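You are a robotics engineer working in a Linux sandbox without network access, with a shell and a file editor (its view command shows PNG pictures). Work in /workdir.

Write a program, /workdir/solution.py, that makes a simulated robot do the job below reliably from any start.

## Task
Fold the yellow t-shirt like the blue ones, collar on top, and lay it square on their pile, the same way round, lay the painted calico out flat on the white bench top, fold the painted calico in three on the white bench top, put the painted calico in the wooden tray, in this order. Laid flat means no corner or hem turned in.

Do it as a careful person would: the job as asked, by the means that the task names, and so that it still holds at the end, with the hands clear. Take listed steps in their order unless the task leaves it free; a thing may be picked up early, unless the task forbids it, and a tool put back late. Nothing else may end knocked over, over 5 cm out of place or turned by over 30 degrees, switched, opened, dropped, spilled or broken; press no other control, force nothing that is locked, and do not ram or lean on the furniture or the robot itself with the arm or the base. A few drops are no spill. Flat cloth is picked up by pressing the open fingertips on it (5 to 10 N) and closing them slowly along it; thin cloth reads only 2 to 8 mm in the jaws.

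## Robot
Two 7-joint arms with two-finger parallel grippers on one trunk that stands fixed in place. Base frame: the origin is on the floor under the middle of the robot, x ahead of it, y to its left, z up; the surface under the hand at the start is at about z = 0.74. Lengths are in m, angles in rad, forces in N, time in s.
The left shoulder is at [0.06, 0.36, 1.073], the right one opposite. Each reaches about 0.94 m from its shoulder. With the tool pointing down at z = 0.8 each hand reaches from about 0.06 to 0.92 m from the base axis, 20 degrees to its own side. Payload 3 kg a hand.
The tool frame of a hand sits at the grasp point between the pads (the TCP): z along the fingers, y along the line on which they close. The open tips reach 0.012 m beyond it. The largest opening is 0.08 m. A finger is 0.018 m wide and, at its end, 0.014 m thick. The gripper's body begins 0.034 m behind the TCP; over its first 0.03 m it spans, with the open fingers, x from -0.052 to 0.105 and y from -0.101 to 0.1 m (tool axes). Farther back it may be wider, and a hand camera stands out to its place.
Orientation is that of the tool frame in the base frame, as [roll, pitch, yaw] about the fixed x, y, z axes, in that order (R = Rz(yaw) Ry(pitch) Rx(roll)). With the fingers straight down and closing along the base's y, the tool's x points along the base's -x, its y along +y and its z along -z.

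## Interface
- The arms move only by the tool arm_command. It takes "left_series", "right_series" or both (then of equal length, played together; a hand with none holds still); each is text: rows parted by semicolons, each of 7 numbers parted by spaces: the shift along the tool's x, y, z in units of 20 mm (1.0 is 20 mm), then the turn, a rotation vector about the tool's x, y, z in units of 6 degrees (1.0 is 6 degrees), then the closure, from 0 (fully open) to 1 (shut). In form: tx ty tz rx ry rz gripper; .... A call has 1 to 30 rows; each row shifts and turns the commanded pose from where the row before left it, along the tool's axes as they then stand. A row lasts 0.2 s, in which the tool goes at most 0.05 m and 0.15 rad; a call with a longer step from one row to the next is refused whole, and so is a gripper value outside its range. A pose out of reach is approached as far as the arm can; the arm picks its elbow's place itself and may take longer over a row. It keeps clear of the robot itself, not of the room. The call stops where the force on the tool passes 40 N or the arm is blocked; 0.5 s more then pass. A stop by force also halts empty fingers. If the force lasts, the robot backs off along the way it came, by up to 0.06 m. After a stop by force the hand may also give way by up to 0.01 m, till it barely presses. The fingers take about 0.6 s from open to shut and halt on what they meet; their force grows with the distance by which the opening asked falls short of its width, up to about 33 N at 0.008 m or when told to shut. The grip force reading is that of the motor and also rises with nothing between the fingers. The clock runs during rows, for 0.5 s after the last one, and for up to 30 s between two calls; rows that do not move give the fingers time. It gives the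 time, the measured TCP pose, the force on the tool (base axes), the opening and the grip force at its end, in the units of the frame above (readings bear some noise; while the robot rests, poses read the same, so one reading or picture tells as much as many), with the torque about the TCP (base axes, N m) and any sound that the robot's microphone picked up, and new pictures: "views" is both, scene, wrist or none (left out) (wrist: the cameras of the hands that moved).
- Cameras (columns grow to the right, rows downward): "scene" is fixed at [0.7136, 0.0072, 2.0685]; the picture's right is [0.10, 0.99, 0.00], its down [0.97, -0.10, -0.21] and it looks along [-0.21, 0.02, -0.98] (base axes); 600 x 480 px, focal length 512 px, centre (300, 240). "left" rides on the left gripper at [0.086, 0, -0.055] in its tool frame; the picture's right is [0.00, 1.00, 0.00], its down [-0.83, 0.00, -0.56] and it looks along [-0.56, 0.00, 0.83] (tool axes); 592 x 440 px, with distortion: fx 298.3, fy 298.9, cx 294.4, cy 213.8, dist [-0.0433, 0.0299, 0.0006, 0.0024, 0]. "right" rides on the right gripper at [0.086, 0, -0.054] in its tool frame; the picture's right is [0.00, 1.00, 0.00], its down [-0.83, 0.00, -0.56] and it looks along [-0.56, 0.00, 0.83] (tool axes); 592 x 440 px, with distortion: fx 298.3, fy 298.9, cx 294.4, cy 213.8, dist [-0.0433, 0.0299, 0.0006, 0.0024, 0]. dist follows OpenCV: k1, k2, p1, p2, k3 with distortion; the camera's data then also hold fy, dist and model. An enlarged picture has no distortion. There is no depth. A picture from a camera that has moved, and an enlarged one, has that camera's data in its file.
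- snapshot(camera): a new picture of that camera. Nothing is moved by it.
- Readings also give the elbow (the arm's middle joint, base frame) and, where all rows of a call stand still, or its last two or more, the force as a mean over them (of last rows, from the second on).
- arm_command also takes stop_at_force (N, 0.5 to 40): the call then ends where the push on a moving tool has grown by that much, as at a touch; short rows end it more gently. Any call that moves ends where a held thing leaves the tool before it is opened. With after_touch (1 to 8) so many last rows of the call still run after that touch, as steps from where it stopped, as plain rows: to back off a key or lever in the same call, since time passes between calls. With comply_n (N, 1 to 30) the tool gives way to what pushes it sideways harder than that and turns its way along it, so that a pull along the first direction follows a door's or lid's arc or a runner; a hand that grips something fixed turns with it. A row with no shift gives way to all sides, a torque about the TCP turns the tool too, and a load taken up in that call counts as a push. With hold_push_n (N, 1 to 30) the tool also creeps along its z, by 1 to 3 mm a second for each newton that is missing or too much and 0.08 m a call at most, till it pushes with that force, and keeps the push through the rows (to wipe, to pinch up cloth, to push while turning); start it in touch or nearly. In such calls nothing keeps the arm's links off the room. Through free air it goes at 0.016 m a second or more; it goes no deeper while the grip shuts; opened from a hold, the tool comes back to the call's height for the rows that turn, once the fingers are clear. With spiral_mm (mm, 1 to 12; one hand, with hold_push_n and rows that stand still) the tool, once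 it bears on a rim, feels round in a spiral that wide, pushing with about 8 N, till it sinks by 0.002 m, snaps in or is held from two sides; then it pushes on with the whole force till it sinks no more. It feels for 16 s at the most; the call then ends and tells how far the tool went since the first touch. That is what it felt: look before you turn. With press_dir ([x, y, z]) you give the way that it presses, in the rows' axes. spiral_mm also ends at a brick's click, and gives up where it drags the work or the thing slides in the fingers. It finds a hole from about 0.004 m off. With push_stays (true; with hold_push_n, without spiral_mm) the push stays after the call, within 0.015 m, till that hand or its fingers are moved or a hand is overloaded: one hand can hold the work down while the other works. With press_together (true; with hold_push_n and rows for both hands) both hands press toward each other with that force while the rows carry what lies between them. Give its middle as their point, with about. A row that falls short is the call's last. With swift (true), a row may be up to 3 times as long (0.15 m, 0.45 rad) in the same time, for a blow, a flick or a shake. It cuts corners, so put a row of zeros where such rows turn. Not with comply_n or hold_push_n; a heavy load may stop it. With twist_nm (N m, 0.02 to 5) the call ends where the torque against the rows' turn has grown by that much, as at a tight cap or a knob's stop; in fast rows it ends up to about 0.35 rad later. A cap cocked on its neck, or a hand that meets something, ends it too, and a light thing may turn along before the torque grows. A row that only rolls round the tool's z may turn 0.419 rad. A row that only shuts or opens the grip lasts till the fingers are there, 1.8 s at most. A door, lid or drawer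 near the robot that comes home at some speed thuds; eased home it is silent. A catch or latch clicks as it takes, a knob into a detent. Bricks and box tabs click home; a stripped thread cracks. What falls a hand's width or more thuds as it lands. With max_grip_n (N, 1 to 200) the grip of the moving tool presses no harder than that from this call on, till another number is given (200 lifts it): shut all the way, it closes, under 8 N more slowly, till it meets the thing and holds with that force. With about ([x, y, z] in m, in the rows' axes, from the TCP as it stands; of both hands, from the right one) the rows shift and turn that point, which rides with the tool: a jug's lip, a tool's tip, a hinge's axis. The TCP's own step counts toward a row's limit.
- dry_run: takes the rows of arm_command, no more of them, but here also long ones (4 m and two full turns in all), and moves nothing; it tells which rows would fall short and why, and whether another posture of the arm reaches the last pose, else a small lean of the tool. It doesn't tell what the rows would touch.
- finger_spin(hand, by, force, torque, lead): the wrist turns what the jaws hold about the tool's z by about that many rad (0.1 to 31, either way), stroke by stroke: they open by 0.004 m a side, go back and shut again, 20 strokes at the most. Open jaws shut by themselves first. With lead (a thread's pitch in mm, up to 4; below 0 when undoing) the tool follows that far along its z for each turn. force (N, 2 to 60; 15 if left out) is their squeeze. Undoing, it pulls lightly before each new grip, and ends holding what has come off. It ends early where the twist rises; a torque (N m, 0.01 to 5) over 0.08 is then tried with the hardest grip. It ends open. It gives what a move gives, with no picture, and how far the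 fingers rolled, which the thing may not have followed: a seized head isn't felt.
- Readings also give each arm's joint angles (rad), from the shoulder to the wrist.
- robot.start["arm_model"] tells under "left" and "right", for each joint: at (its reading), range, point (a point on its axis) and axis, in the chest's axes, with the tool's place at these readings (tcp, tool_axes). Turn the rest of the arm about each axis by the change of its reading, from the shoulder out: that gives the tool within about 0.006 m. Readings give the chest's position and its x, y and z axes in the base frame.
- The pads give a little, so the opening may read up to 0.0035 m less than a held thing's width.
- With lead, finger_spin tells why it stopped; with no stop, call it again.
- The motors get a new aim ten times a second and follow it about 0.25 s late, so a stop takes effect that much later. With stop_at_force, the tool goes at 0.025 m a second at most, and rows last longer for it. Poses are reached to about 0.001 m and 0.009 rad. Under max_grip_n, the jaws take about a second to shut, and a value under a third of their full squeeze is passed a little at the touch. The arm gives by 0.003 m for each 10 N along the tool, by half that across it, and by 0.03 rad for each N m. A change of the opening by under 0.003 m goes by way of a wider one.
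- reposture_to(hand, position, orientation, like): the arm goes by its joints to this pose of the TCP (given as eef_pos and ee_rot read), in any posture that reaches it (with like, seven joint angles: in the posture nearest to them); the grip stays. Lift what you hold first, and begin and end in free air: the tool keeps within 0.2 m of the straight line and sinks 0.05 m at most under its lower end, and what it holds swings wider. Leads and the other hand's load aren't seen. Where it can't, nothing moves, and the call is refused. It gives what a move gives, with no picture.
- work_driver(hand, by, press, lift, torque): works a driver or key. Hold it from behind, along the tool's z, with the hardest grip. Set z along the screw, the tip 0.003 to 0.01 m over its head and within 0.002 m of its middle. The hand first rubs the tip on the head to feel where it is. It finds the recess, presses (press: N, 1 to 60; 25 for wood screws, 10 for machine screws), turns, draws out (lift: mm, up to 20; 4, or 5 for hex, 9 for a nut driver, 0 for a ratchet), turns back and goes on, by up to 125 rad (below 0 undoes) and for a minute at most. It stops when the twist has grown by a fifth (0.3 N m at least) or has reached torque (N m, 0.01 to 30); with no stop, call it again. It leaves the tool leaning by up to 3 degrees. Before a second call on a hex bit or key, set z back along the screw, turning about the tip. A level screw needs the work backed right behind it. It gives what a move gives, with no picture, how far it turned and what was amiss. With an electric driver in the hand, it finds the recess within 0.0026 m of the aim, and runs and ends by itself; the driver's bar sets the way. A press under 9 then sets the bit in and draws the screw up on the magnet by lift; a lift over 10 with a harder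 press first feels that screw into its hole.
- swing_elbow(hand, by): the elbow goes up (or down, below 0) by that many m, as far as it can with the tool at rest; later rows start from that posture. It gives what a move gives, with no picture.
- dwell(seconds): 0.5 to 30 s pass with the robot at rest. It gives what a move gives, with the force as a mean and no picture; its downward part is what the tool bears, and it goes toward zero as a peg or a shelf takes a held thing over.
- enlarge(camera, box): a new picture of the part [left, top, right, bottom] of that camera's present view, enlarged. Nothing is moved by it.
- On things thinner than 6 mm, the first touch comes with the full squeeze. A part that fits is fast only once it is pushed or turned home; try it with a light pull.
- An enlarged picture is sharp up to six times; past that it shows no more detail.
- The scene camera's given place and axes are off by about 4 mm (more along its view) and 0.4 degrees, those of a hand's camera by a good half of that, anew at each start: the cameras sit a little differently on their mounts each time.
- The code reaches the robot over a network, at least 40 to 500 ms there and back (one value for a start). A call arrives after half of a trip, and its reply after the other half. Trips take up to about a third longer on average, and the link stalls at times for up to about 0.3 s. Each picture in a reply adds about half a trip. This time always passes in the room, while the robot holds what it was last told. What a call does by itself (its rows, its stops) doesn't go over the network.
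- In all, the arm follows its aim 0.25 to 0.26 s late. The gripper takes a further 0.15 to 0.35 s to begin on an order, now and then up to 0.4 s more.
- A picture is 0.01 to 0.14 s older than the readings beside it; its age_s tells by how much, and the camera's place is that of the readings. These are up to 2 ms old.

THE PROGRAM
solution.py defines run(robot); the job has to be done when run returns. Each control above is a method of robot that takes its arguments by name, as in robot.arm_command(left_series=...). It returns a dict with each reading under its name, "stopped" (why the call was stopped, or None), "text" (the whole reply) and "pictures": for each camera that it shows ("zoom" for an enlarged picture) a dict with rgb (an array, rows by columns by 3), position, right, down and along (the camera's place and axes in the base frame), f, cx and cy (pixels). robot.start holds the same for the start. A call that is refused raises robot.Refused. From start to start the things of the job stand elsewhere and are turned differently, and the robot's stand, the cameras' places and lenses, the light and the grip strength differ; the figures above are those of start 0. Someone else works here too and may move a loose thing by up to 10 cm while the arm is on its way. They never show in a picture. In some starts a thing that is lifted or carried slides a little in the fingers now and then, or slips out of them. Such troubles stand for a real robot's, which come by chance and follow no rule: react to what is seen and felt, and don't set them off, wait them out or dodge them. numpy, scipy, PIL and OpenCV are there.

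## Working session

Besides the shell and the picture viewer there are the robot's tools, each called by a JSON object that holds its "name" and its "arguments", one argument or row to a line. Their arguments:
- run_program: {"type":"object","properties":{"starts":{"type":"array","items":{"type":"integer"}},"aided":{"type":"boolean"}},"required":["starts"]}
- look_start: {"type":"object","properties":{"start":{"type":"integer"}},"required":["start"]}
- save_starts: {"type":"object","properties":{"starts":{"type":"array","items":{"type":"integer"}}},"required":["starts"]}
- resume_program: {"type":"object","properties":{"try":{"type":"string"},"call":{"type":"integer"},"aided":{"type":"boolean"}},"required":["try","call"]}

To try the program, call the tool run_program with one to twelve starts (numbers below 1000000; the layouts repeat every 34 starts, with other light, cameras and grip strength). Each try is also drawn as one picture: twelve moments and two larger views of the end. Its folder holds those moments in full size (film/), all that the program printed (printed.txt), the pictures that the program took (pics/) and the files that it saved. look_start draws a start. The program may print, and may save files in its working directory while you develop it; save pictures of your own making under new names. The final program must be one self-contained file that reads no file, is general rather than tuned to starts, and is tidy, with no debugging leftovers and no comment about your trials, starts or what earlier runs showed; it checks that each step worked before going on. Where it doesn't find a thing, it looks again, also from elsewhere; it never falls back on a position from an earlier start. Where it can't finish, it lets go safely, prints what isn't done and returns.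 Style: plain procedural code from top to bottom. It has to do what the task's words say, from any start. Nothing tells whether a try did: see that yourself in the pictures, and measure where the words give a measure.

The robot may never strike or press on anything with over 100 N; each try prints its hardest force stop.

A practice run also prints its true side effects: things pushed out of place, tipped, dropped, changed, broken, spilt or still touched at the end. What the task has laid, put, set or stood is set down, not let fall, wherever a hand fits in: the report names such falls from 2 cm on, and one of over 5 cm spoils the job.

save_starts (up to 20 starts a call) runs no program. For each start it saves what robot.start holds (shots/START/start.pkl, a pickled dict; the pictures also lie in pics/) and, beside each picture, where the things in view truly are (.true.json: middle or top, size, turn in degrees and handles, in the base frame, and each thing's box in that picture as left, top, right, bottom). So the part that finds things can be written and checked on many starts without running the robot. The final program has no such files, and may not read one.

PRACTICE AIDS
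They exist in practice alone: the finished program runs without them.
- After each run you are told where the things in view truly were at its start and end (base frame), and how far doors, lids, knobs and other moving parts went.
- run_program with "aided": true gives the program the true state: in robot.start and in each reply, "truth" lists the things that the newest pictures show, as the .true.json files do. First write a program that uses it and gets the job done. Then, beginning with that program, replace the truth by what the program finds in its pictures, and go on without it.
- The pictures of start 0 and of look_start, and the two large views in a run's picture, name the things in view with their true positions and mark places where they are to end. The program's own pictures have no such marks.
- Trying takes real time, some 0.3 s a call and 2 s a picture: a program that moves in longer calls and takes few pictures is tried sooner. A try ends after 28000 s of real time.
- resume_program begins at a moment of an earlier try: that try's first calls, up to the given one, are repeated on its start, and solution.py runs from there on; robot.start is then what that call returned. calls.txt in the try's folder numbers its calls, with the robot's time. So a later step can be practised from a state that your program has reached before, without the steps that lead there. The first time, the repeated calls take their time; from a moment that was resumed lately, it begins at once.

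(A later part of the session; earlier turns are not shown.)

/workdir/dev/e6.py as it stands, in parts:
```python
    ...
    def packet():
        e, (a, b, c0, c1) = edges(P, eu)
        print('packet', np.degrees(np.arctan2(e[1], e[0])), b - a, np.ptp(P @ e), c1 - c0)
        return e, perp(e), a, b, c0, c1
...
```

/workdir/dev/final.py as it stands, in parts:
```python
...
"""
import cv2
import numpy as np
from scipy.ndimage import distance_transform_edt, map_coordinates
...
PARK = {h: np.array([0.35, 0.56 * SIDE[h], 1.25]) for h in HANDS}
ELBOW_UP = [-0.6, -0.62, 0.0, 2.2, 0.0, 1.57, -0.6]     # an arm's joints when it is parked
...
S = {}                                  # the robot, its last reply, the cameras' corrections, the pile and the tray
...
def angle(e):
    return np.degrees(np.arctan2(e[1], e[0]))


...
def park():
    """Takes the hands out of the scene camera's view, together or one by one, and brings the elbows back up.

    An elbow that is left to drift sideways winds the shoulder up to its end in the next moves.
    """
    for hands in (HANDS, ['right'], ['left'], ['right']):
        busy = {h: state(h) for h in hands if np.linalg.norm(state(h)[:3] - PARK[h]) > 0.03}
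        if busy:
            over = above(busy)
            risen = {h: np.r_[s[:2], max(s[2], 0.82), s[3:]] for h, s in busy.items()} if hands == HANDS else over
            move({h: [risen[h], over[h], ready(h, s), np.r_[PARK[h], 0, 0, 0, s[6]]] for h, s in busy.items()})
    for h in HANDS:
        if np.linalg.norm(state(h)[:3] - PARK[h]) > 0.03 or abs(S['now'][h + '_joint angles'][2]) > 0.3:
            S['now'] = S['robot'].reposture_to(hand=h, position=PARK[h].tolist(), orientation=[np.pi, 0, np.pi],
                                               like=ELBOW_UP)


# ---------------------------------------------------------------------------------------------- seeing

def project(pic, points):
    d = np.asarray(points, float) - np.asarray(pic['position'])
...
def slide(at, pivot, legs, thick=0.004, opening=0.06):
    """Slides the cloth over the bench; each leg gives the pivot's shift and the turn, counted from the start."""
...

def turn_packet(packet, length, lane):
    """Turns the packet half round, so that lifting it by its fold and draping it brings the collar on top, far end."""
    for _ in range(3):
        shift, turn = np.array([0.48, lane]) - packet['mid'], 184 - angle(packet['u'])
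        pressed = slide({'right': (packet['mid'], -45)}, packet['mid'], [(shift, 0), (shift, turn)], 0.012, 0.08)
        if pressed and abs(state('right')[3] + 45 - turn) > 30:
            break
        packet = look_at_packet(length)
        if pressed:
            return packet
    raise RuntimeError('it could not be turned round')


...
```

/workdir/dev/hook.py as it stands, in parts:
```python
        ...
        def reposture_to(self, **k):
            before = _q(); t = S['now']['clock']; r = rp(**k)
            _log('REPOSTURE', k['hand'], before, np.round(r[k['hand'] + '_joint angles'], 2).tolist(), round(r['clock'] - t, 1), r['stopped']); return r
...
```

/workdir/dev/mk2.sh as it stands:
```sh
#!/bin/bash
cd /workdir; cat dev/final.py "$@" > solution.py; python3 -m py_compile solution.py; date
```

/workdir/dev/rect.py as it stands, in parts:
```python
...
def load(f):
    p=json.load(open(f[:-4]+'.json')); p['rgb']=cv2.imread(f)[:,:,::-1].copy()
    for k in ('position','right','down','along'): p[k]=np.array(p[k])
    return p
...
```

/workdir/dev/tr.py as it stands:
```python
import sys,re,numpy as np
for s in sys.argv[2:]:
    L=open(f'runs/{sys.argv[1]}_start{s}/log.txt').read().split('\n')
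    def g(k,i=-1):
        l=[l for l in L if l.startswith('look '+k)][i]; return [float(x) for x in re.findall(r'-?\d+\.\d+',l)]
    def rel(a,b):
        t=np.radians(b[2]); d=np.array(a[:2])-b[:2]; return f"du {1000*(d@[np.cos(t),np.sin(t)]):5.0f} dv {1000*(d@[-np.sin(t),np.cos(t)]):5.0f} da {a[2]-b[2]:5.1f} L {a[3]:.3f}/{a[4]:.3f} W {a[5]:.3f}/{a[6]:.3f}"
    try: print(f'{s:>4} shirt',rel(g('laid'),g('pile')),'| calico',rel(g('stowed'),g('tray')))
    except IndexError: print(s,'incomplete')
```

```bash
cd /workdir && python3 - <<'EOF'
s=open('dev/final.py').read()
old=s[s.index("def turn_packet"):s.index("        if pressed and abs(")]
new='''def turn_packet(packet, length, lane):
    """Turns the packet half round, so that lifting it by its fold and draping it brings the collar on top, far end.

    It turns clear of the calico, and then goes out to where the left arm can lift it without winding up its shoulder.
    """
    for _ in range(3):
        shift, turn = np.array([0.48, lane]) - packet['mid'], 184 - angle(packet['u'])
        legs = [(shift, 0), (shift, turn), (shift + 0.125 * X, turn)]
        pressed = slide({'right': (packet['mid'], -45)}, packet['mid'], legs, 0.012, 0.08)
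'''
s=s.replace(old,new)
old=s[s.index("            S['now'] = S['robot'].reposture_to"):s.index("\n\n# ---------------------------------------------------------------------------------------------- seeing")]
new='''            with suppress(S['robot'].Refused):
                S['now'] = S['robot'].reposture_to(hand=h, position=PARK[h].tolist(), orientation=[np.pi, 0, np.pi],
                                                   like=ELBOW_UP)
'''
s=s.replace(old,new)
s=s.replace("import cv2\n","from contextlib import suppress\n\nimport cv2\n",1)
open('dev/final.py','w').write(s)
t=open('dev/tr.py').read()
EOF
awk 'length>120{print FILENAME": "FNR}' dev/final.py; sed -i 's/"""Rows that go on from the last of `rows` to the goals, starting and stopping gently so that cloth doesn.t swing."""/"""Rows from the last of `rows` on to the goals, starting and stopping gently so that cloth doesn'"'"'t swing."""/' dev/final.py; awk 'length>120{print FILENAME": "FNR}' dev/final.py; diff dev/final_040.py dev/final.py | grep -c '^[<>]'; bash dev/mk2.sh dev/hook.py
```

```text
dev/final.py: 208
108
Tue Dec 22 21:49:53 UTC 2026
```

{"name": "run_program", "arguments": {
  "starts": [5138,5183,5159,2071,2040,6031,6003,6004,6006,6011,6012,6016]
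}}

```text
start 5138: the program ran to its end; ended at 419 s after 161 calls; force stops 0; side effects: none; picture: runs/044_start5138/film.png
truly, at the start (base frame, m): yellow t-shirt middle [0.512, 0.134, 0.742]; painted calico middle [0.712, -0.326, 0.741]; white bench top top [0.597, 0.1, 0.74], turned -90.0 degrees; calico tray top [0.467, 0.525, 0.745], turned 0.0 degrees; folded blue t-shirt middle [0.404, -0.272, 0.771], turned -86.0 degrees; folded blue t-shirt middle [0.404, -0.267, 0.75], turned -89.0 degrees; wooden tray middle [0.467, 0.525, 0.752], turned 0.0 degrees
truly, at the end (base frame, m): yellow t-shirt middle [0.396, -0.273, 0.796]; painted calico middle [0.467, 0.516, 0.751]; white bench top top [0.597, 0.1, 0.74], turned -90.0 degrees; calico tray top [0.467, 0.525, 0.745], turned 0.0 degrees
Done.

start 5183: the program ran to its end; ended at 372 s after 155 calls; force stops 0; side effects: none; picture: runs/044_start5183/film.png
truly, at the start (base frame, m): yellow t-shirt middle [0.578, 0.17, 0.742]; painted calico middle [0.762, -0.272, 0.741]; white bench top top [0.647, 0.15, 0.74], turned -90.0 degrees; calico tray top [0.691, 0.604, 0.745], turned -1.0 degrees; folded blue t-shirt middle [0.455, -0.213, 0.771], turned -89.0 degrees; folded blue t-shirt middle [0.453, -0.21, 0.75], turned -91.0 degrees; wooden tray middle [0.691, 0.604, 0.752], turned -1.0 degrees
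truly, at the end (base frame, m): yellow t-shirt middle [0.454, -0.212, 0.795]; painted calico middle [0.688, 0.61, 0.75]; white bench top top [0.647, 0.15, 0.74], turned -90.0 degrees; calico tray top [0.691, 0.604, 0.745], turned -1.0 degrees
Done.

start 5159: the program ran to its end; ended at 430 s after 179 calls; force stops 0; side effects: none; picture: runs/044_start5159/film.png
truly, at the start (base frame, m): yellow t-shirt middle [0.561, 0.028, 0.742]; painted calico middle [0.722, -0.416, 0.751]; white bench top top [0.647, 0.0, 0.74], turned -90.0 degrees; calico tray top [0.517, 0.425, 0.745], turned 0.0 degrees; folded blue t-shirt middle [0.448, -0.338, 0.771], turned -90.0 degrees; folded blue t-shirt middle [0.447, -0.336, 0.75], turned -93.0 degrees; wooden tray middle [0.517, 0.425, 0.752], turned 0.0 degrees
truly, at the end (base frame, m): yellow t-shirt middle [0.441, -0.339, 0.796]; painted calico middle [0.524, 0.423, 0.75]; white bench top top [0.647, 0.0, 0.74], turned -90.0 degrees; calico tray top [0.517, 0.425, 0.745], turned 0.0 degrees
Done.

start 2071: the program ran to its end; ended at 373 s after 154 calls; force stops 0; side effects: none; picture: runs/044_start2071/film.png
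truly, at the start (base frame, m): yellow t-shirt middle [0.578, 0.07, 0.742]; painted calico middle [0.78, -0.37, 0.741]; white bench top top [0.647, 0.05, 0.74], turned -90.0 degrees; calico tray top [0.542, 0.486, 0.745], turned 14.0 degrees; folded blue t-shirt middle [0.45, -0.356, 0.771], turned -89.0 degrees; folded blue t-shirt middle [0.448, -0.352, 0.75], turned -91.0 degrees; wooden tray middle [0.542, 0.486, 0.752], turned 14.0 degrees
truly, at the end (base frame, m): yellow t-shirt middle [0.443, -0.353, 0.796]; painted calico middle [0.537, 0.478, 0.751]; white bench top top [0.647, 0.05, 0.74], turned -90.0 degrees; calico tray top [0.542, 0.486, 0.745], turned 14.0 degrees
Done.

start 2040: the program ran to its end; ended at 432 s after 173 calls; force stops 0; side effects: none; picture: runs/044_start2040/film.png
truly, at the start (base frame, m): yellow t-shirt middle [0.478, 0.02, 0.742]; painted calico middle [0.676, -0.444, 0.741]; white bench top top [0.547, 0.0, 0.74], turned -90.0 degrees; calico tray top [0.384, 0.477, 0.745], turned -3.0 degrees; folded blue t-shirt middle [0.354, -0.372, 0.771], turned -93.0 degrees; folded blue t-shirt middle [0.353, -0.371, 0.75], turned -95.0 degrees
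truly, at the end (base frame, m): yellow t-shirt middle [0.347, -0.374, 0.795]; painted calico middle [0.378, 0.47, 0.751]; white bench top top [0.547, 0.0, 0.74], turned -90.0 degrees; calico tray top [0.384, 0.477, 0.745], turned -3.0 degrees
Done.

start 6031: the program ran to its end; ended at 400 s after 158 calls; force stops 0; side effects: none; picture: runs/044_start6031/film.png
truly, at the start (base frame, m): yellow t-shirt middle [0.478, 0.02, 0.742]; painted calico middle [0.652, -0.435, 0.741]; white bench top top [0.547, 0.0, 0.74], turned -90.0 degrees; calico tray top [0.446, 0.476, 0.745], turned -178.0 degrees; folded blue t-shirt middle [0.35, -0.357, 0.771], turned -89.0 degrees; folded blue t-shirt middle [0.348, -0.354, 0.75], turned -92.0 degrees
truly, at the end (base frame, m): yellow t-shirt middle [0.347, -0.361, 0.795]; painted calico middle [0.433, 0.48, 0.75]; white bench top top [0.547, 0.0, 0.74], turned -90.0 degrees; calico tray top [0.446, 0.476, 0.745], turned -177.0 degrees
Done.

start 6003: the program ran to its end; ended at 382 s after 153 calls; force stops 0; side effects: none; picture: runs/044_start6003/film.png
truly, at the start (base frame, m): yellow t-shirt middle [0.528, 0.07, 0.742]; painted calico middle [0.724, -0.364, 0.741]; white bench top top [0.597, 0.05, 0.74], turned -90.0 degrees; calico tray top [0.494, 0.529, 0.745], turned 2.0 degrees; folded blue t-shirt middle [0.402, -0.32, 0.771], turned -89.0 degrees; folded blue t-shirt middle [0.4, -0.317, 0.75], turned -91.0 degrees; wooden tray middle [0.494, 0.529, 0.752], turned 2.0 degrees
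truly, at the end (base frame, m): yellow t-shirt middle [0.388, -0.322, 0.796]; painted calico middle [0.499, 0.53, 0.75]; white bench top top [0.597, 0.05, 0.74], turned -90.0 degrees; calico tray top [0.494, 0.529, 0.745], turned 2.0 degrees
Done.

start 6004: the program ran to its end; ended at 426 s after 159 calls; force stops 0; side effects: none; picture: runs/044_start6004/film.png
truly, at the start (base frame, m): yellow t-shirt middle [0.443, 0.133, 0.742]; painted calico middle [0.65, -0.325, 0.741]; white bench top top [0.547, 0.1, 0.74], turned -90.0 degrees; calico tray top [0.417, 0.525, 0.745], turned 0.0 degrees; folded blue t-shirt middle [0.353, -0.249, 0.771], turned -85.0 degrees; folded blue t-shirt middle [0.354, -0.243, 0.75], turned -88.0 degrees; wooden tray middle [0.417, 0.525, 0.752], turned 0.0 degrees
truly, at the end (base frame, m): yellow t-shirt middle [0.349, -0.25, 0.795]; painted calico middle [0.41, 0.526, 0.75]; white bench top top [0.547, 0.1, 0.74], turned -90.0 degrees; calico tray top [0.417, 0.525, 0.745], turned 0.0 degrees
Done.

start 6006: the program ran to its end; ended at 391 s after 152 calls; force stops 0; side effects: none; picture: runs/044_start6006/film.png
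truly, at the start (base frame, m): yellow t-shirt middle [0.581, 0.032, 0.742]; painted calico middle [0.702, -0.435, 0.741]; white bench top top [0.597, 0.0, 0.74], turned -90.0 degrees; calico tray top [0.467, 0.425, 0.745], turned 0.0 degrees; folded blue t-shirt middle [0.402, -0.366, 0.771], turned -92.0 degrees; folded blue t-shirt middle [0.4, -0.365, 0.75], turned -95.0 degrees; wooden tray middle [0.467, 0.425, 0.752], turned 0.0 degrees
truly, at the end (base frame, m): yellow t-shirt middle [0.395, -0.368, 0.796]; painted calico middle [0.47, 0.424, 0.752]; white bench top top [0.597, 0.0, 0.74], turned -90.0 degrees; calico tray top [0.467, 0.425, 0.745], turned 0.0 degrees
Done.

start 6011: the program ran to its end; ended at 437 s after 160 calls; force stops 0; side effects: none; picture: runs/044_start6011/film.png
truly, at the start (base frame, m): yellow t-shirt middle [0.521, 0.085, 0.742]; painted calico middle [0.716, -0.336, 0.741]; white bench top top [0.597, 0.05, 0.74], turned -90.0 degrees; calico tray top [0.467, 0.475, 0.745], turned 0.0 degrees; folded blue t-shirt middle [0.405, -0.313, 0.771], turned -89.0 degrees; folded blue t-shirt middle [0.403, -0.31, 0.75], turned -91.0 degrees; wooden tray middle [0.467, 0.475, 0.752], turned 0.0 degrees
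truly, at the end (base frame, m): yellow t-shirt middle [0.398, -0.309, 0.795]; painted calico middle [0.469, 0.478, 0.75]; white bench top top [0.597, 0.05, 0.74], turned -90.0 degrees; calico tray top [0.467, 0.475, 0.745], turned 0.0 degrees
Done.

start 6012: the program ran to its end; ended at 403 s after 155 calls; force stops 0; side effects: none; picture: runs/044_start6012/film.png
truly, at the start (base frame, m): yellow t-shirt middle [0.586, 0.185, 0.742]; painted calico middle [0.738, -0.236, 0.741]; white bench top top [0.647, 0.15, 0.74], turned -90.0 degrees; calico tray top [0.517, 0.575, 0.745], turned 0.0 degrees; folded blue t-shirt middle [0.452, -0.241, 0.771], turned -91.0 degrees; folded blue t-shirt middle [0.45, -0.24, 0.75], turned -94.0 degrees; wooden tray middle [0.517, 0.575, 0.752], turned 0.0 degrees
truly, at the end (base frame, m): yellow t-shirt middle [0.448, -0.246, 0.794]; painted calico middle [0.518, 0.564, 0.75]; white bench top top [0.647, 0.15, 0.74], turned -90.0 degrees; calico tray top [0.517, 0.575, 0.745], turned 0.0 degrees
Done.

start 6016: the program ran to its end; ended at 400 s after 155 calls; force stops 0; side effects: none; picture: runs/044_start6016/film.png
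truly, at the start (base frame, m): yellow t-shirt middle [0.562, 0.145, 0.742]; painted calico middle [0.753, -0.316, 0.741]; white bench top top [0.647, 0.1, 0.74], turned -90.0 degrees; calico tray top [0.517, 0.525, 0.745], turned 0.0 degrees; folded blue t-shirt middle [0.459, -0.234, 0.771], turned -91.0 degrees; folded blue t-shirt middle [0.457, -0.233, 0.75], turned -94.0 degrees
truly, at the end (base frame, m): yellow t-shirt middle [0.455, -0.235, 0.794]; painted calico middle [0.513, 0.528, 0.751]; white bench top top [0.647, 0.1, 0.74], turned -90.0 degrees; calico tray top [0.517, 0.526, 0.745], turned 0.0 degrees
Done.
```

```bash
cd /workdir; cp dev/final.py dev/final_044.py; SS="5138 5183 5159 2071 2040 6031 6003 6004 6006 6011 6012 6016"; python3 dev/tr.py 044 $SS; for s in $SS; do echo "== $s"; grep -E '^!' runs/044_start$s/log.txt | cut -c1-160; grep -E 'close$' runs/044_start$s/log.txt | cut -d' ' -f2-6 | tr '\n' '|'; echo; done; python3 - <<'EOF'
import cv2,glob,numpy as np
ims=[]
for s in "5138 5183 5159 2071 2040 6031 6003 6004 6006 6011 6012 6016".split():
    fs=sorted(glob.glob(f'runs/044_start{s}/pics/*_right.png'))
    import json
    c=[f for f in fs if abs(json.load(open(f[:-4]+'.json'))['position'][2]-1.158)<0.012]
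    im=cv2.imread(c[-1])[20:290,170:420]; im=cv2.resize(im,None,fx=1.5,fy=1.5,interpolation=cv2.INTER_CUBIC); cv2.putText(im,s,(5,20),0,.7,(0,0,255),2); ims.append(im)
cv2.imwrite('/tmp/a.png',np.vstack([np.hstack(ims[i:i+4]) for i in (0,4,8)]))
EOF
```

```text
5138 shirt du     4 dv    -1 da  -3.0 L 0.216/0.220 W 0.190/0.195 | calico du     1 dv    -4 da  -6.5 L 0.260/0.268 W 0.133/0.146
5183 shirt du    11 dv    -2 da  -1.8 L 0.215/0.219 W 0.183/0.191 | calico du    -0 dv    12 da   2.7 L 0.260/0.267 W 0.135/0.144
5159 shirt du     8 dv    -3 da  -0.9 L 0.215/0.219 W 0.181/0.183 | calico du     8 dv     0 da   0.5 L 0.260/0.267 W 0.146/0.152
2071 shirt du     5 dv     3 da  -0.3 L 0.212/0.214 W 0.176/0.180 | calico du    -3 dv    -4 da  -3.7 L 0.259/0.266 W 0.136/0.139
2040 shirt du     6 dv    -5 da  -2.7 L 0.221/0.225 W 0.190/0.197 | calico du    -0 dv     1 da  -2.0 L 0.255/0.264 W 0.139/0.149
6031 shirt du     8 dv    -7 da  -1.0 L 0.217/0.223 W 0.194/0.203 | calico du   -10 dv    10 da   5.1 L 0.258/0.267 W 0.137/0.143
6003 shirt du     4 dv    -3 da  -0.9 L 0.213/0.214 W 0.173/0.176 | calico du     6 dv     4 da   3.8 L 0.260/0.270 W 0.141/0.151
6004 shirt du     7 dv    -3 da  -2.3 L 0.218/0.220 W 0.192/0.198 | calico du    -6 dv     5 da   0.2 L 0.261/0.267 W 0.137/0.142
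6006 shirt du     4 dv    -6 da  -2.0 L 0.212/0.217 W 0.192/0.198 | calico du     3 dv     6 da   1.8 L 0.252/0.257 W 0.137/0.147
6011 shirt du     4 dv     4 da  -2.7 L 0.220/0.223 W 0.200/0.211 | calico du     3 dv     7 da   2.0 L 0.264/0.269 W 0.139/0.148
6012 shirt du    11 dv    -9 da  -0.4 L 0.222/0.223 W 0.191/0.199 | calico du     5 dv    -4 da  -2.4 L 0.263/0.272 W 0.135/0.152
6016 shirt du     9 dv    -3 da   1.2 L 0.218/0.226 W 0.201/0.209 | calico du     0 dv     8 da   0.8 L 0.264/0.271 W 0.128/0.142
== 5138
pile (0.404,-0.267) a2.7 L0.208/0.211 W0.174/0.176|pile (0.404,-0.268) a2.6 L0.208/0.211 W0.174/0.177|laid_packet (0.408,-0.269) a-0.4 L0.216/0.220 W0.190/0.195|
== 5183
pile (0.453,-0.210) a0.5 L0.210/0.212 W0.174/0.176|pile (0.453,-0.210) a0.4 L0.209/0.212 W0.174/0.176|laid_packet (0.464,-0.212) a-1.4 L0.215/0.219 W0.183/0.191|
== 5159
pile (0.447,-0.339) a-1.4 L0.211/0.213 W0.174/0.177|pile (0.447,-0.339) a-1.1 L0.210/0.213 W0.174/0.177|laid_packet (0.455,-0.342) a-2.0 L0.215/0.219 W0.181/0.183|
== 2071
pile (0.449,-0.353) a0.6 L0.209/0.212 W0.174/0.176|pile (0.450,-0.353) a0.6 L0.209/0.211 W0.173/0.176|laid_packet (0.455,-0.350) a0.3 L0.212/0.214 W0.176/0.180|
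== 2040
!CURL 19.7
pile (0.354,-0.369) a-3.1 L0.212/0.215 W0.175/0.179|pile (0.353,-0.369) a-3.2 L0.212/0.215 W0.176/0.179|laid_packet (0.359,-0.374) a-5.9 L0.221/0.225 W0.190/0.197|
== 6031
pile (0.346,-0.356) a0.2 L0.209/0.212 W0.174/0.176|pile (0.346,-0.356) a0.2 L0.209/0.212 W0.174/0.177|laid_packet (0.354,-0.363) a-0.8 L0.217/0.223 W0.194/0.203|
== 6003
pile (0.398,-0.320) a0.7 L0.211/0.213 W0.175/0.178|pile (0.398,-0.320) a0.7 L0.211/0.213 W0.175/0.178|laid_packet (0.402,-0.323) a-0.2 L0.213/0.214 W0.173/0.176|
== 6004
pile (0.354,-0.249) a4.3 L0.212/0.215 W0.176/0.179|pile (0.354,-0.250) a4.3 L0.211/0.214 W0.176/0.179|laid_packet (0.361,-0.252) a2.0 L0.218/0.220 W0.192/0.198|
== 6006
pile (0.401,-0.364) a-2.7 L0.213/0.216 W0.176/0.179|pile (0.401,-0.364) a-2.9 L0.212/0.215 W0.176/0.179|laid_packet (0.405,-0.370) a-4.9 L0.212/0.217 W0.192/0.198|
== 6011
pile (0.403,-0.312) a0.4 L0.213/0.216 W0.178/0.180|pile (0.403,-0.312) a0.4 L0.213/0.216 W0.178/0.180|laid_packet (0.407,-0.308) a-2.3 L0.220/0.223 W0.200/0.211|
== 6012
pile (0.448,-0.242) a-2.0 L0.212/0.216 W0.177/0.180|pile (0.448,-0.243) a-1.3 L0.212/0.216 W0.177/0.180|laid_packet (0.459,-0.252) a-1.7 L0.222/0.223 W0.191/0.199|
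== 6016
!SEND stopped in row 3 (left hand): the force on the tool changed by as much as was asked; the c t29 l(0.646,0.387,0.7591 g38.2/0) r(0.354,0.299,0.7596 g38.1/0)
pile (0.457,-0.235) a-1.2 L0.212/0.215 W0.176/0.179|pile (0.458,-0.235) a-1.7 L0.213/0.216 W0.176/0.180|laid_packet (0.467,-0.238) a-0.5 L0.218/0.226 W0.201/0.209|
```

View /tmp/a.png

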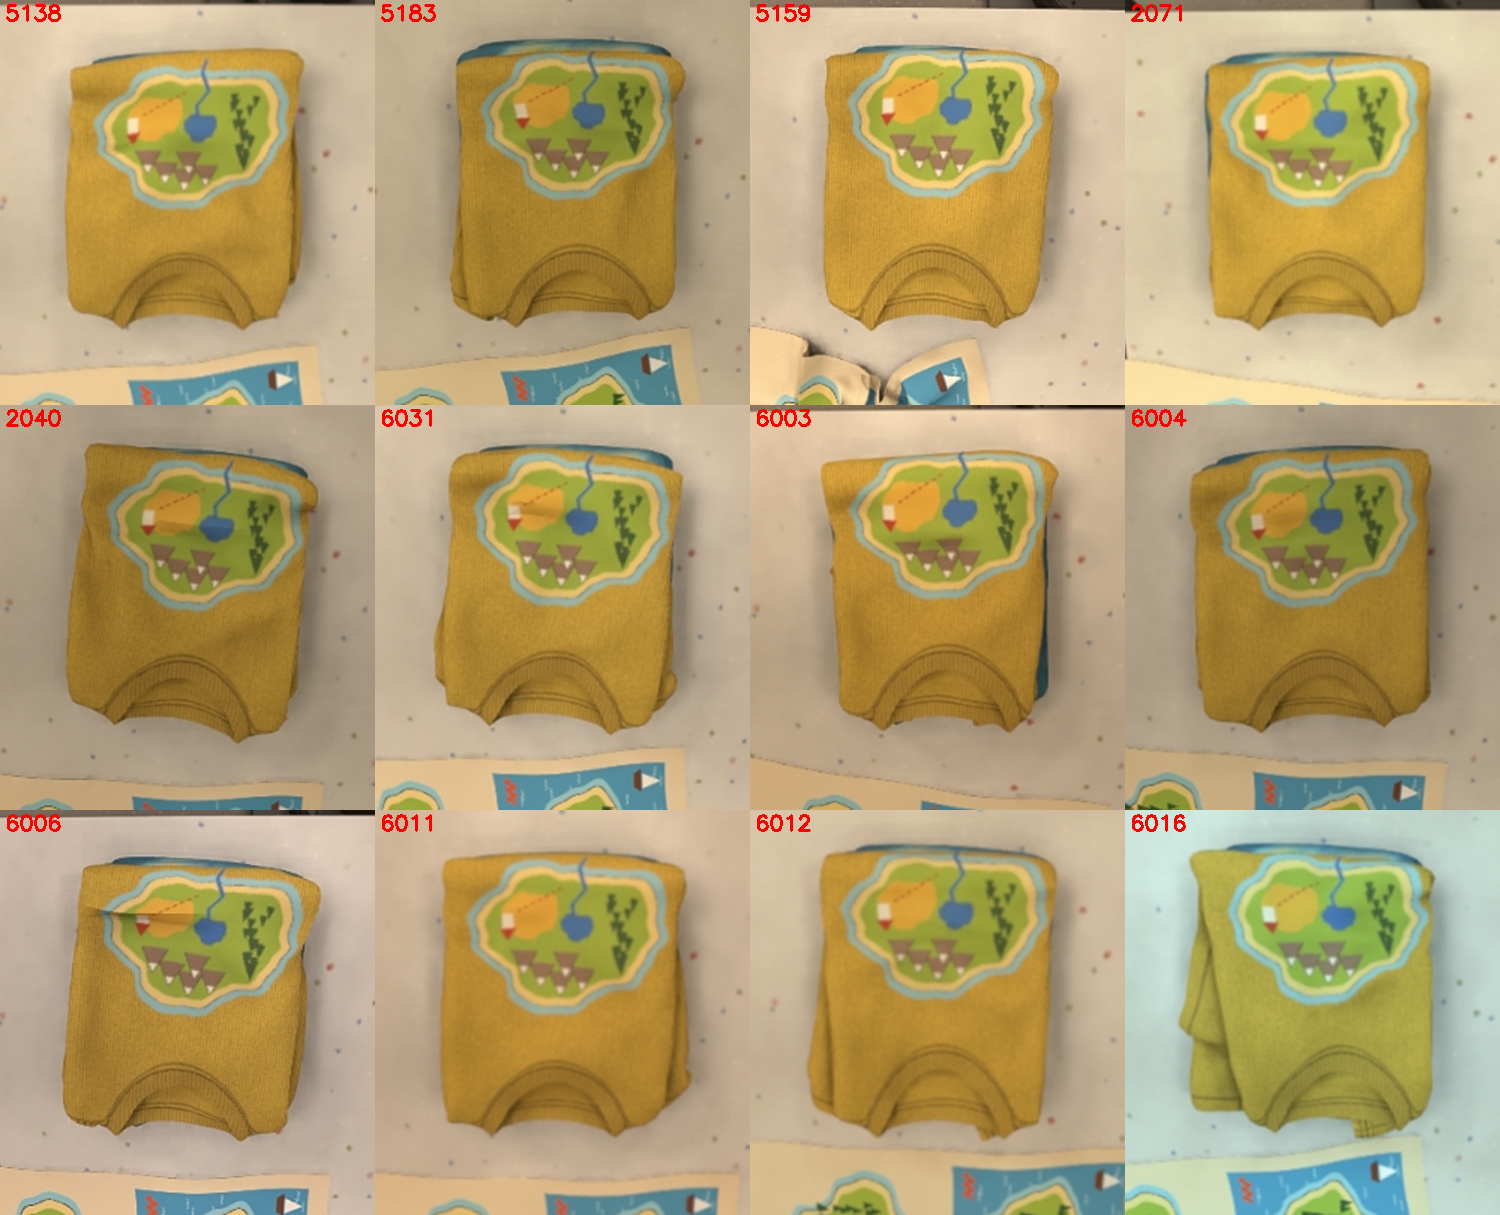

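```bash
cd /workdir && for r in 030 040 044; do echo run $r; for d in runs/${r}_start*/; do f=$d/log.txt; echo "$(basename $d) $(grep -E 'look (shirt|packet|laid)' $f | grep -v close | tail -n +3 | cut -d' ' -f4,6 | tr '\n' '|')"; done; done; grep -vE 'REPOS' runs/044_start6016/log.txt | head -40 | cut -c1-140; python3 dev/pick.py /tmp/a.png 044 'look (shirt|packet)' -1 0.17 0.14 0.75 0.0008 4 5138 5183 5159 2071 2040 6031 6003 6004 6006 6011 6012 6016; cat dev/pick.py; cat dev/rc.py
```

```text
run 030
030_start10 a-1.0 W0.260/0.348|a0.1 W0.175/0.178|a0.1 W0.175/0.178|a0.3 W0.174/0.177|a1.0 W0.174/0.179|a-0.3 W0.175/0.180|a0.7 W0.186/0.196|
030_start12 a-1.0 W0.263/0.340|a-1.7 W0.265/0.349|a0.6 W0.175/0.179|a0.6 W0.175/0.179|a-0.2 W0.175/0.178|a-1.2 W0.177/0.180|a1.3 W0.178/0.180|a-1.4 W0.190/0.203|
030_start14 a-0.3 W0.254/0.339|a2.0 W0.184/0.191|a2.0 W0.184/0.191|a0.4 W0.181/0.185|a1.7 W0.182/0.185|a2.0 W0.183/0.186|a-4.0 W0.184/0.187|
030_start15 a0.0 W0.258/0.348|a0.8 W0.180/0.184|a0.8 W0.180/0.184|a0.2 W0.179/0.181|a-0.8 W0.179/0.181|a-0.6 W0.181/0.183|a1.0 W0.190/0.196|
030_start2 a-0.7 W0.255/0.338|a1.8 W0.180/0.187|a1.8 W0.180/0.187|a0.8 W0.180/0.185|a2.3 W0.176/0.180|a2.5 W0.179/0.182|a-1.7 W0.176/0.178|
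030_start21 a-2.9 W0.259/0.336|a0.8 W0.176/0.180|a0.8 W0.176/0.180|a0.5 W0.174/0.178|a4.8 W0.171/0.176|a1.8 W0.175/0.177|a-0.0 W0.185/0.188|
030_start24 a-1.3 W0.257/0.344|a0.2 W0.174/0.181|a0.2 W0.174/0.181|a-0.2 W0.172/0.177|a-0.3 W0.181/0.184|a2.6 W0.179/0.181|a-1.0 W0.179/0.191|
030_start25 a-1.6 W0.254/0.342|a0.3 W0.173/0.178|a0.3 W0.173/0.178|a-0.2 W0.172/0.176|a0.4 W0.179/0.183|a2.9 W0.178/0.180|a-3.7 W0.181/0.191|
030_start26 a-1.8 W0.257/0.345|a0.6 W0.175/0.182|a0.6 W0.175/0.182|a0.9 W0.173/0.181|a-0.5 W0.174/0.177|a2.0 W0.176/0.178|a-1.1 W0.193/0.203|
030_start3 a-0.6 W0.253/0.342|a1.6 W0.179/0.185|a1.7 W0.178/0.185|a0.1 W0.179/0.181|a0.4 W0.176/0.178|a1.0 W0.178/0.180|a-2.1 W0.191/0.202|
030_start30 a-1.3 W0.258/0.344|a0.1 W0.178/0.184|a0.1 W0.178/0.184|a0.5 W0.176/0.180|a0.7 W0.177/0.183|a0.2 W0.176/0.178|a1.1 W0.184/0.191|
030_start9 a0.5 W0.257/0.350|a0.8 W0.187/0.191|a0.8 W0.187/0.191|a0.2 W0.185/0.188|a1.7 W0.182/0.187|a3.5 W0.189/0.193|a-2.3 W0.188/0.193|
run 040
040_start5111 a-1.9 W0.260/0.325|a-2.3 W0.263/0.344|a0.5 W0.177/0.184|a0.5 W0.177/0.184|a0.0 W0.177/0.185|a0.8 W0.175/0.178|a0.1 W0.178/0.179|a-2.6 W0.187/0.190|
040_start5116 a3.1 W0.261/0.333|a-1.4 W0.260/0.347|a0.5 W0.175/0.184|a0.4 W0.175/0.184|a0.5 W0.173/0.182|a4.2 W0.175/0.179|a0.8 W0.178/0.180|a0.8 W0.192/0.203|
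040_start5118 a2.2 W0.251/0.338|a-1.7 W0.251/0.338|a0.8 W0.176/0.182|a0.8 W0.176/0.182|a0.0 W0.176/0.180|a2.0 W0.176/0.185|a0.4 W0.177/0.183|a-0.7 W0.170/0.190|
040_start5138 a-1.8 W0.261/0.345|a-1.0 W0.260/0.345|a1.0 W0.177/0.180|a1.0 W0.177/0.180|a0.5 W0.177/0.179|a-0.7 W0.181/0.184|a2.3 W0.181/0.186|a16.3 W0.183/0.193|
040_start5145 a-0.6 W0.258/0.346|a0.7 W0.176/0.180|a0.7 W0.176/0.180|a0.3 W0.175/0.177|a-0.4 W0.174/0.178|a1.7 W0.181/0.183|a-1.9 W0.188/0.198|
040_start5152 a1.5 W0.260/0.352|a-0.3 W0.260/0.349|a3.2 W0.182/0.189|a3.1 W0.182/0.189|a-0.0 W0.180/0.187|a0.7 W0.183/0.185|a2.1 W0.186/0.189|a1.8 W0.200/0.215|
040_start5157 a-3.3 W0.260/0.333|a-3.5 W0.260/0.340|a-0.5 W0.178/0.180|a-0.5 W0.178/0.180|a1.4 W0.177/0.180|a4.9 W0.175/0.179|a2.0 W0.178/0.183|a-0.7 W0.197/0.206|
040_start5159 a-0.2 W0.255/0.344|a0.6 W0.174/0.176|a0.6 W0.174/0.176|a0.3 W0.173/0.175|a1.6 W0.173/0.176|a0.3 W0.176/0.177|a-6.7 W0.187/0.194|
040_start5183 a-2.2 W0.259/0.344|a0.5 W0.175/0.181|a0.6 W0.175/0.182|a0.9 W0.176/0.182|a0.4 W0.177/0.182|a0.2 W0.179/0.182|a1.7 W0.196/0.206|a0.9 W0.199/0.211|
040_start5184 a2.0 W0.260/0.330|a-2.5 W0.260/0.341|a0.9 W0.178/0.185|a0.9 W0.178/0.185|a0.6 W0.179/0.182|a-0.2 W0.181/0.184|a0.9 W0.180/0.183|a2.6 W0.190/0.198|
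040_start5191 a-0.4 W0.254/0.343|a-0.3 W0.254/0.345|a0.7 W0.184/0.187|a0.8 W0.183/0.187|a0.5 W0.182/0.184|a0.9 W0.178/0.184|a0.8 W0.188/0.191|a1.6 W0.191/0.198|
040_start5193 a-0.2 W0.259/0.348|a1.8 W0.181/0.187|a1.8 W0.181/0.187|a0.5 W0.181/0.185|a-1.0 W0.187/0.189|a0.7 W0.183/0.185|a-4.3 W0.194/0.205|
run 044
044_start2040 a-1.6 W0.264/0.349|a-1.6 W0.265/0.349|a0.0 W0.181/0.185|a0.0 W0.181/0.185|a1.0 W0.181/0.184|a0.0 W0.181/0.183|a1.4 W0.182/0.185|a-5.3 W0.187/0.194|
044_start2071 a-1.5 W0.255/0.340|a-0.3 W0.175/0.179|a-0.3 W0.175/0.179|a0.4 W0.174/0.178|a2.5 W0.174/0.176|a2.3 W0.175/0.177|a0.2 W0.174/0.177|
044_start5138 a-1.3 W0.263/0.350|a-1.6 W0.264/0.350|a0.9 W0.175/0.178|a1.0 W0.176/0.178|a0.3 W0.175/0.178|a-0.1 W0.176/0.179|a3.3 W0.181/0.185|a-0.8 W0.187/0.193|
044_start5159 a0.0 W0.252/0.344|a1.3 W0.177/0.179|a1.2 W0.177/0.180|a0.4 W0.176/0.178|a0.3 W0.174/0.180|a0.6 W0.179/0.183|a-2.2 W0.180/0.182|
044_start5183 a-0.5 W0.257/0.345|a2.0 W0.172/0.176|a2.0 W0.172/0.176|a0.7 W0.172/0.175|a0.6 W0.172/0.175|a0.9 W0.174/0.177|a-1.8 W0.178/0.187|
044_start6003 a-2.2 W0.257/0.345|a1.0 W0.174/0.176|a1.0 W0.173/0.177|a0.8 W0.174/0.176|a2.0 W0.171/0.178|a1.6 W0.176/0.179|a0.4 W0.174/0.176|
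044_start6004 a1.5 W0.256/0.348|a-0.9 W0.257/0.347|a0.3 W0.179/0.184|a0.3 W0.179/0.184|a0.4 W0.180/0.184|a1.4 W0.177/0.181|a1.6 W0.181/0.184|a3.1 W0.193/0.200|
044_start6006 a-0.3 W0.258/0.347|a1.1 W0.178/0.183|a1.1 W0.178/0.183|a-0.1 W0.178/0.180|a-1.4 W0.183/0.186|a2.7 W0.182/0.185|a-4.6 W0.189/0.196|
044_start6011 a0.3 W0.259/0.326|a-2.1 W0.260/0.344|a-0.2 W0.181/0.185|a-0.2 W0.181/0.185|a0.3 W0.180/0.183|a1.1 W0.180/0.182|a2.7 W0.183/0.184|a2.0 W0.199/0.212|
044_start6012 a-3.1 W0.264/0.346|a-0.9 W0.179/0.182|a-0.9 W0.179/0.182|a0.8 W0.178/0.181|a-1.6 W0.180/0.183|a2.2 W0.182/0.184|a-2.0 W0.186/0.195|
044_start6016 a-1.5 W0.268/0.380|a3.4 W0.185/0.212|a3.4 W0.185/0.212|a0.3 W0.185/0.210|a-2.6 W0.189/0.206|a3.5 W0.202/0.213|a-1.3 W0.200/0.210|
044_start6031 a-1.3 W0.261/0.347|a-1.7 W0.261/0.348|a0.3 W0.174/0.180|a0.3 W0.175/0.180|a0.6 W0.175/0.179|a1.2 W0.175/0.178|a1.5 W0.176/0.179|a0.2 W0.195/0.204|
warp [ 0.9982 -0.0015 -0.0029  0.0015  0.9982 -0.0013] {'left': [0.1, 0.15], 'right': [-0.11, 0.04], 'scene': [0.08, 0.12]}
look pile (0.458,-0.232) a-1.9 L0.209/0.211 W0.177/0.180 A0.0363
look pile (0.457,-0.235) a-1.2 L0.212/0.215 W0.176/0.179 A0.0366 close
look tray (0.518,0.526) a0.0 L0.349/0.349 W0.207/0.207 A0.0727
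look shirt (0.547,0.146) a0.5 L0.432/0.447 W0.332/0.515 A0.1590
edge r -1
edge l 2
!SEND stopped in row 3 (left hand): the force on the tool changed by as much as was asked; the c t29 l(0.646,0.387,0.7591 g38.2/0) r(0.354,0
pinch t36 l(0.647,0.387,0.7543 g2.4/20) r(0.354,0.300,0.7543 g3.0/14)
carry t40 l(0.649,0.124,0.7596 g2.4/20) r(0.354,0.198,0.7590 g2.7/14)
look shirt (0.538,0.126) a-3.7 L0.429/0.454 W0.275/0.384 A0.1219
press t60 l(0.693,0.169,0.7548 g60.3/0) r(0.413,0.210,0.7561 g59.8/0)
look shirt (0.539,0.184) a-1.5 L0.431/0.448 W0.268/0.380 A0.1212
edge r 5
edge l 5
pinch t85 l(0.646,-0.024,0.7545 g2.8/15) r(0.345,0.061,0.7546 g2.1/36)
carry t88 l(0.646,0.261,0.7624 g2.7/15) r(0.345,0.175,0.7598 g2.1/36)
look shirt (0.538,0.222) a3.4 L0.427/0.447 W0.185/0.212 A0.0779
look calico (0.753,-0.287) a109.4 L0.373/0.412 W0.279/0.365 A0.1025
look shirt (0.538,0.222) a3.4 L0.427/0.447 W0.185/0.212 A0.0779
press t112 l(0.677,0.041,0.7583 g59.8/0) r(0.397,0.041,0.7568 g60.1/0)
look shirt (0.536,0.040) a0.3 L0.429/0.447 W0.185/0.210 A0.0778
edge l -4
edge r 3
pinch t137 l(0.337,0.106,0.7559 g3.7/12) r(0.330,-0.027,0.7561 g3.2/33)
carry t141 l(0.738,0.110,0.7674 g3.7/12) r(0.732,-0.028,0.7679 g3.2/32)
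look shirt (0.653,0.041) a-2.6 L0.217/0.228 W0.189/0.206 A0.0405
press t174 r(0.604,0.041,0.7624 g80.2/0)
look packet (0.601,0.041) a3.5 L0.221/0.227 W0.202/0.213 A0.0435
look pile (0.458,-0.232) a-1.9 L0.209/0.211 W0.177/0.180 A0.0363
look pile (0.458,-0.235) a-1.7 L0.213/0.216 W0.176/0.180 A0.0367 close
edge l 3
edge r -1
pinch t210 l(0.701,0.116,0.7593 g8.2/14) r(0.705,-0.020,0.7603 g8.0/14)
follow [ 0.458 -0.235]
carry t225 l(0.389,-0.162,0.8094 g8.0/12) r(0.383,-0.298,0.8096 g7.9/13)
look laid_packet (0.468,-0.236) a-1.3 L0.222/0.229 W0.200/0.210 A0.0424
look laid_packet (0.467,-0.238) a-0.5 L0.218/0.226 W0.201/0.209 A0.0424 close
look calico (0.752,-0.287) a109.8 L0.373/0.412 W0.280/0.367 A0.1026
press t259 r(0.712,0.086,0.7539 g60.1/0)
# pick.py out run regex nth halfx halfy z res cols starts : rectified crops of the zoom that belongs to the nth matching look line
import sys,glob,subprocess,re
out,run,rx,nth,hx,hy,z,res,cols=sys.argv[1:10]; fs=[]
for s in sys.argv[10:]:
    d=f'runs/{run}_start{s}'; zs=sorted(glob.glob(d+'/pics/*zoom.png'))[1:]; ls=[l for l in open(d+'/log.txt') if l.startswith(('look','curl','!CURL'))]
    assert len(zs)==len(ls),(s,len(zs),len(ls))
    fs.append([z_ for z_,l in zip(zs,ls) if re.search(rx,l)][int(nth)])
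subprocess.run(['python3','dev/rc.py',out,cols,hx,hy,z,res]+fs)
# rectified crops centred on what each zoom picture shows: rc.py out cols halfx halfy z res files
import sys,numpy as np,cv2
sys.path.insert(0,'/workdir/dev')
from rect import load,rect
out,cols,hx,hy,z,res=sys.argv[1],int(sys.argv[2]),*map(float,sys.argv[3:7]); ims=[]
for f in sys.argv[7:]:
    p=load(f); H,W=p['rgb'].shape[:2]
    d=p['along']+p['right']*(W/2-p['cx'])/p['f']+p['down']*(H/2-p['cy'])/p['f']; c=p['position']+d*(0.74-p['position'][2])/d[2]
    im=rect(p,c[0]-hx,c[0]+hx,c[1]-hy,c[1]+hy,z,res)[:int(2*hx/res)-1,:int(2*hy/res)-1].copy()
    cv2.putText(im,f.split('/')[1][4:]+' '+f.split('/')[-1][:3],(30,25),0,0.5,(255,0,0)); ims.append(im)
while len(ims)%cols: ims.append(ims[0]*0)
cv2.imwrite(out,np.vstack([np.hstack(ims[i:i+cols]) for i in range(0,len(ims),cols)])[:,:,::-1])Traceback (most recent call last):
  File "/workdir/dev/pick.py", line 6, in <module>
    assert len(zs)==len(ls),(s,len(zs),len(ls))
           ^^^^^^^^^^^^^^^^
AssertionError: ('5138', 24, 27)
```

```bash
cd /workdir && sed -i "s/if l.startswith(('look','curl','!CURL'))\]/if l.startswith(('look','curl','!CURL')) and not l.rstrip().endswith('close')]/" dev/pick.py; Z=($(ls runs/044_start6016/pics/*zoom.png)); python3 dev/rc.py /tmp/a.png 3 0.27 0.3 0.745 0.0011 ${Z[3]} ${Z[4]} ${Z[5]} ${Z[6]} ${Z[10]} ${Z[11]}; python3 dev/pick.py /tmp/b.png 044 'curl|CURL' -1 0.2 0.14 0.75 0.0009 4 5138 5183 2071 2040 6031 6003 6004 6006 6011 6012 6016; grep -A1 -E '^t2[0-9]' runs/044_start6016/q.txt | cut -c1-200
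```

```text
t26 l(0.647,0.386,0.8045 g38.2/0) r(0.352,0.300,0.8042 g38.1/0) l[-0.34,0.57,0.29,2.06,-0.3,0.56,0.72] r[0.79,0.96,0.48,1.42,-0.5,0.9,1.4]
t29 l(0.646,0.387,0.7591 g38.2/0) r(0.354,0.299,0.7596 g38.1/0) l[-0.33,0.67,0.26,2.03,-0.36,0.48,0.76] r[0.81,1.04,0.45,1.38,-0.52,0.84,1.4]
t36 l(0.647,0.387,0.7543 g2.4/20) r(0.354,0.300,0.7543 g3.0/14) l[-0.32,0.69,0.26,2.03,-0.36,0.46,0.77] r[0.82,1.05,0.44,1.38,-0.52,0.83,1.4]
--
t201 l(0.703,0.116,0.7690 g44.6/0) r(0.706,-0.021,0.7701 g45.1/0) l[-0.09,1.01,0.56,1.44,-0.52,0.98,-0.9] r[0.23,1.09,0.37,1.18,-0.32,1.06,-1.02]
t210 l(0.701,0.116,0.7593 g8.2/14) r(0.705,-0.020,0.7603 g8.0/14) l[-0.08,1.03,0.56,1.44,-0.53,0.96,-0.89] r[0.23,1.11,0.37,1.17,-0.32,1.05,-1.03]
t214 l(0.555,0.108,1.0257 g7.9/11) r(0.558,-0.029,1.0272 g7.8/12) l[-0.56,0.14,1.06,2.1,-0.14,0.98,-0.93] r[0.08,0.22,0.53,1.93,-0.13,1.03,-0.96]
t220 l(0.598,-0.169,1.0196 g7.9/11) r(0.595,-0.304,1.0205 g7.8/13) l[0.12,0.78,0.87,1.4,-0.43,0.99,-0.64] r[-0.2,0.03,0.3,2.18,-0.01,0.94,-1.43]
t225 l(0.389,-0.162,0.8094 g8.0/12) r(0.383,-0.298,0.8096 g7.9/13) l[0.29,0.72,0.64,2.08,-0.71,0.3,-0.18] r[-0.15,0.07,0.32,2.85,0.0,0.36,-1.37]
t228 l(0.370,-0.162,0.8980 g34.8/0) r(0.378,-0.298,0.8994 g34.6/0) l[0.11,0.55,0.88,2.16,-0.57,0.44,-0.23] r[-0.18,-0.24,0.38,2.79,0.18,0.82,-1.49]
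t233  l[-2.46,1.04,2.44,2.15,-0.62,1.84,0.09] r[-0.69,-0.63,0.06,2.21,0.03,1.57,-0.64]
t242 r(0.505,-0.235,1.0806 g79.6/0) l[-0.6,-0.63,-0.0,2.21,-0.0,1.57,-0.6] r[-0.48,-0.1,0.7,2.09,0.13,1.44,0.17]
t246  l[-0.6,-0.63,-0.01,2.21,-0.0,1.57,-0.6] r[-0.68,-0.63,0.05,2.21,0.03,1.56,-0.64]
t251 r(0.667,-0.169,0.8052 g59.9/0) l[-0.6,-0.63,-0.01,2.21,-0.0,1.57,-0.6] r[-0.09,0.7,0.42,1.85,-0.43,0.68,0.57]
t254 r(0.666,-0.167,0.7628 g59.9/0) l[-0.6,-0.63,-0.01,2.21,-0.0,1.57,-0.6] r[-0.05,0.79,0.37,1.82,-0.46,0.62,0.6]
t259 r(0.712,0.086,0.7539 g60.1/0) l[-0.6,-0.63,-0.01,2.21,-0.0,1.57,-0.6] r[0.47,1.32,0.28,0.77,-0.31,1.07,1.04]
t265  l[-0.59,-0.63,-0.01,2.21,-0.0,1.57,-0.6] r[-0.28,-0.64,-0.22,2.2,-0.13,1.58,-0.46]
t271 l(0.740,0.034,0.7959 g59.7/0) r(0.684,-0.178,0.7971 g60.1/0) l[0.22,1.04,0.35,1.21,-0.37,0.95,-0.95] r[0.18,0.7,0.1,1.8,-0.12,0.64,-1.22]
t273 l(0.739,0.035,0.7560 g59.7/0) r(0.682,-0.179,0.7567 g60.1/0) l[0.22,1.12,0.33,1.18,-0.38,0.9,-0.95] r[0.19,0.78,0.1,1.78,-0.13,0.58,-1.21]
t281 l(0.462,0.277,0.7536 g59.7/0) r(0.462,0.057,0.7537 g59.7/0) l[-0.08,0.41,0.17,2.62,-0.49,0.13,-0.75] r[0.6,0.66,0.18,2.06,-0.26,0.44,-0.84]
t286  l[-0.76,-0.63,0.11,2.2,0.07,1.57,-0.68] r[-0.39,-0.64,-0.15,2.21,-0.09,1.57,-0.51]
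t292 l(0.614,-0.027,0.8006 g50.0/0) r(0.384,-0.038,0.8018 g50.2/0) l[0.17,0.84,0.5,1.65,-0.53,0.8,0.91] r[0.18,0.36,0.51,2.5,-0.51,0.37,1.16]
t295 l(0.616,-0.028,0.7576 g50.0/0) r(0.384,-0.038,0.7578 g50.2/0) l[0.2,0.92,0.46,1.62,-0.56,0.72,0.93] r[0.29,0.49,0.37,2.46,-0.69,0.28,1.29]
t298 l(0.617,-0.029,0.7539 g2.7/36) r(0.384,-0.038,0.7537 g2.3/36) l[0.21,0.94,0.45,1.61,-0.56,0.72,0.93] r[0.3,0.5,0.36,2.45,-0.69,0.27,1.3]
t302 l(0.617,0.155,0.7574 g2.7/36) r(0.384,0.160,0.7572 g2.3/36) l[-0.12,0.76,0.46,1.94,-0.51,0.63,0.67] r[0.61,0.76,0.39,1.93,-0.66,0.55,1.48]Traceback (most recent call last):
  File "/workdir/dev/pick.py", line 6, in <module>
    assert len(zs)==len(ls),(s,len(zs),len(ls))
           ^^^^^^^^^^^^^^^^
AssertionError: ('2071', 25, 23)
```

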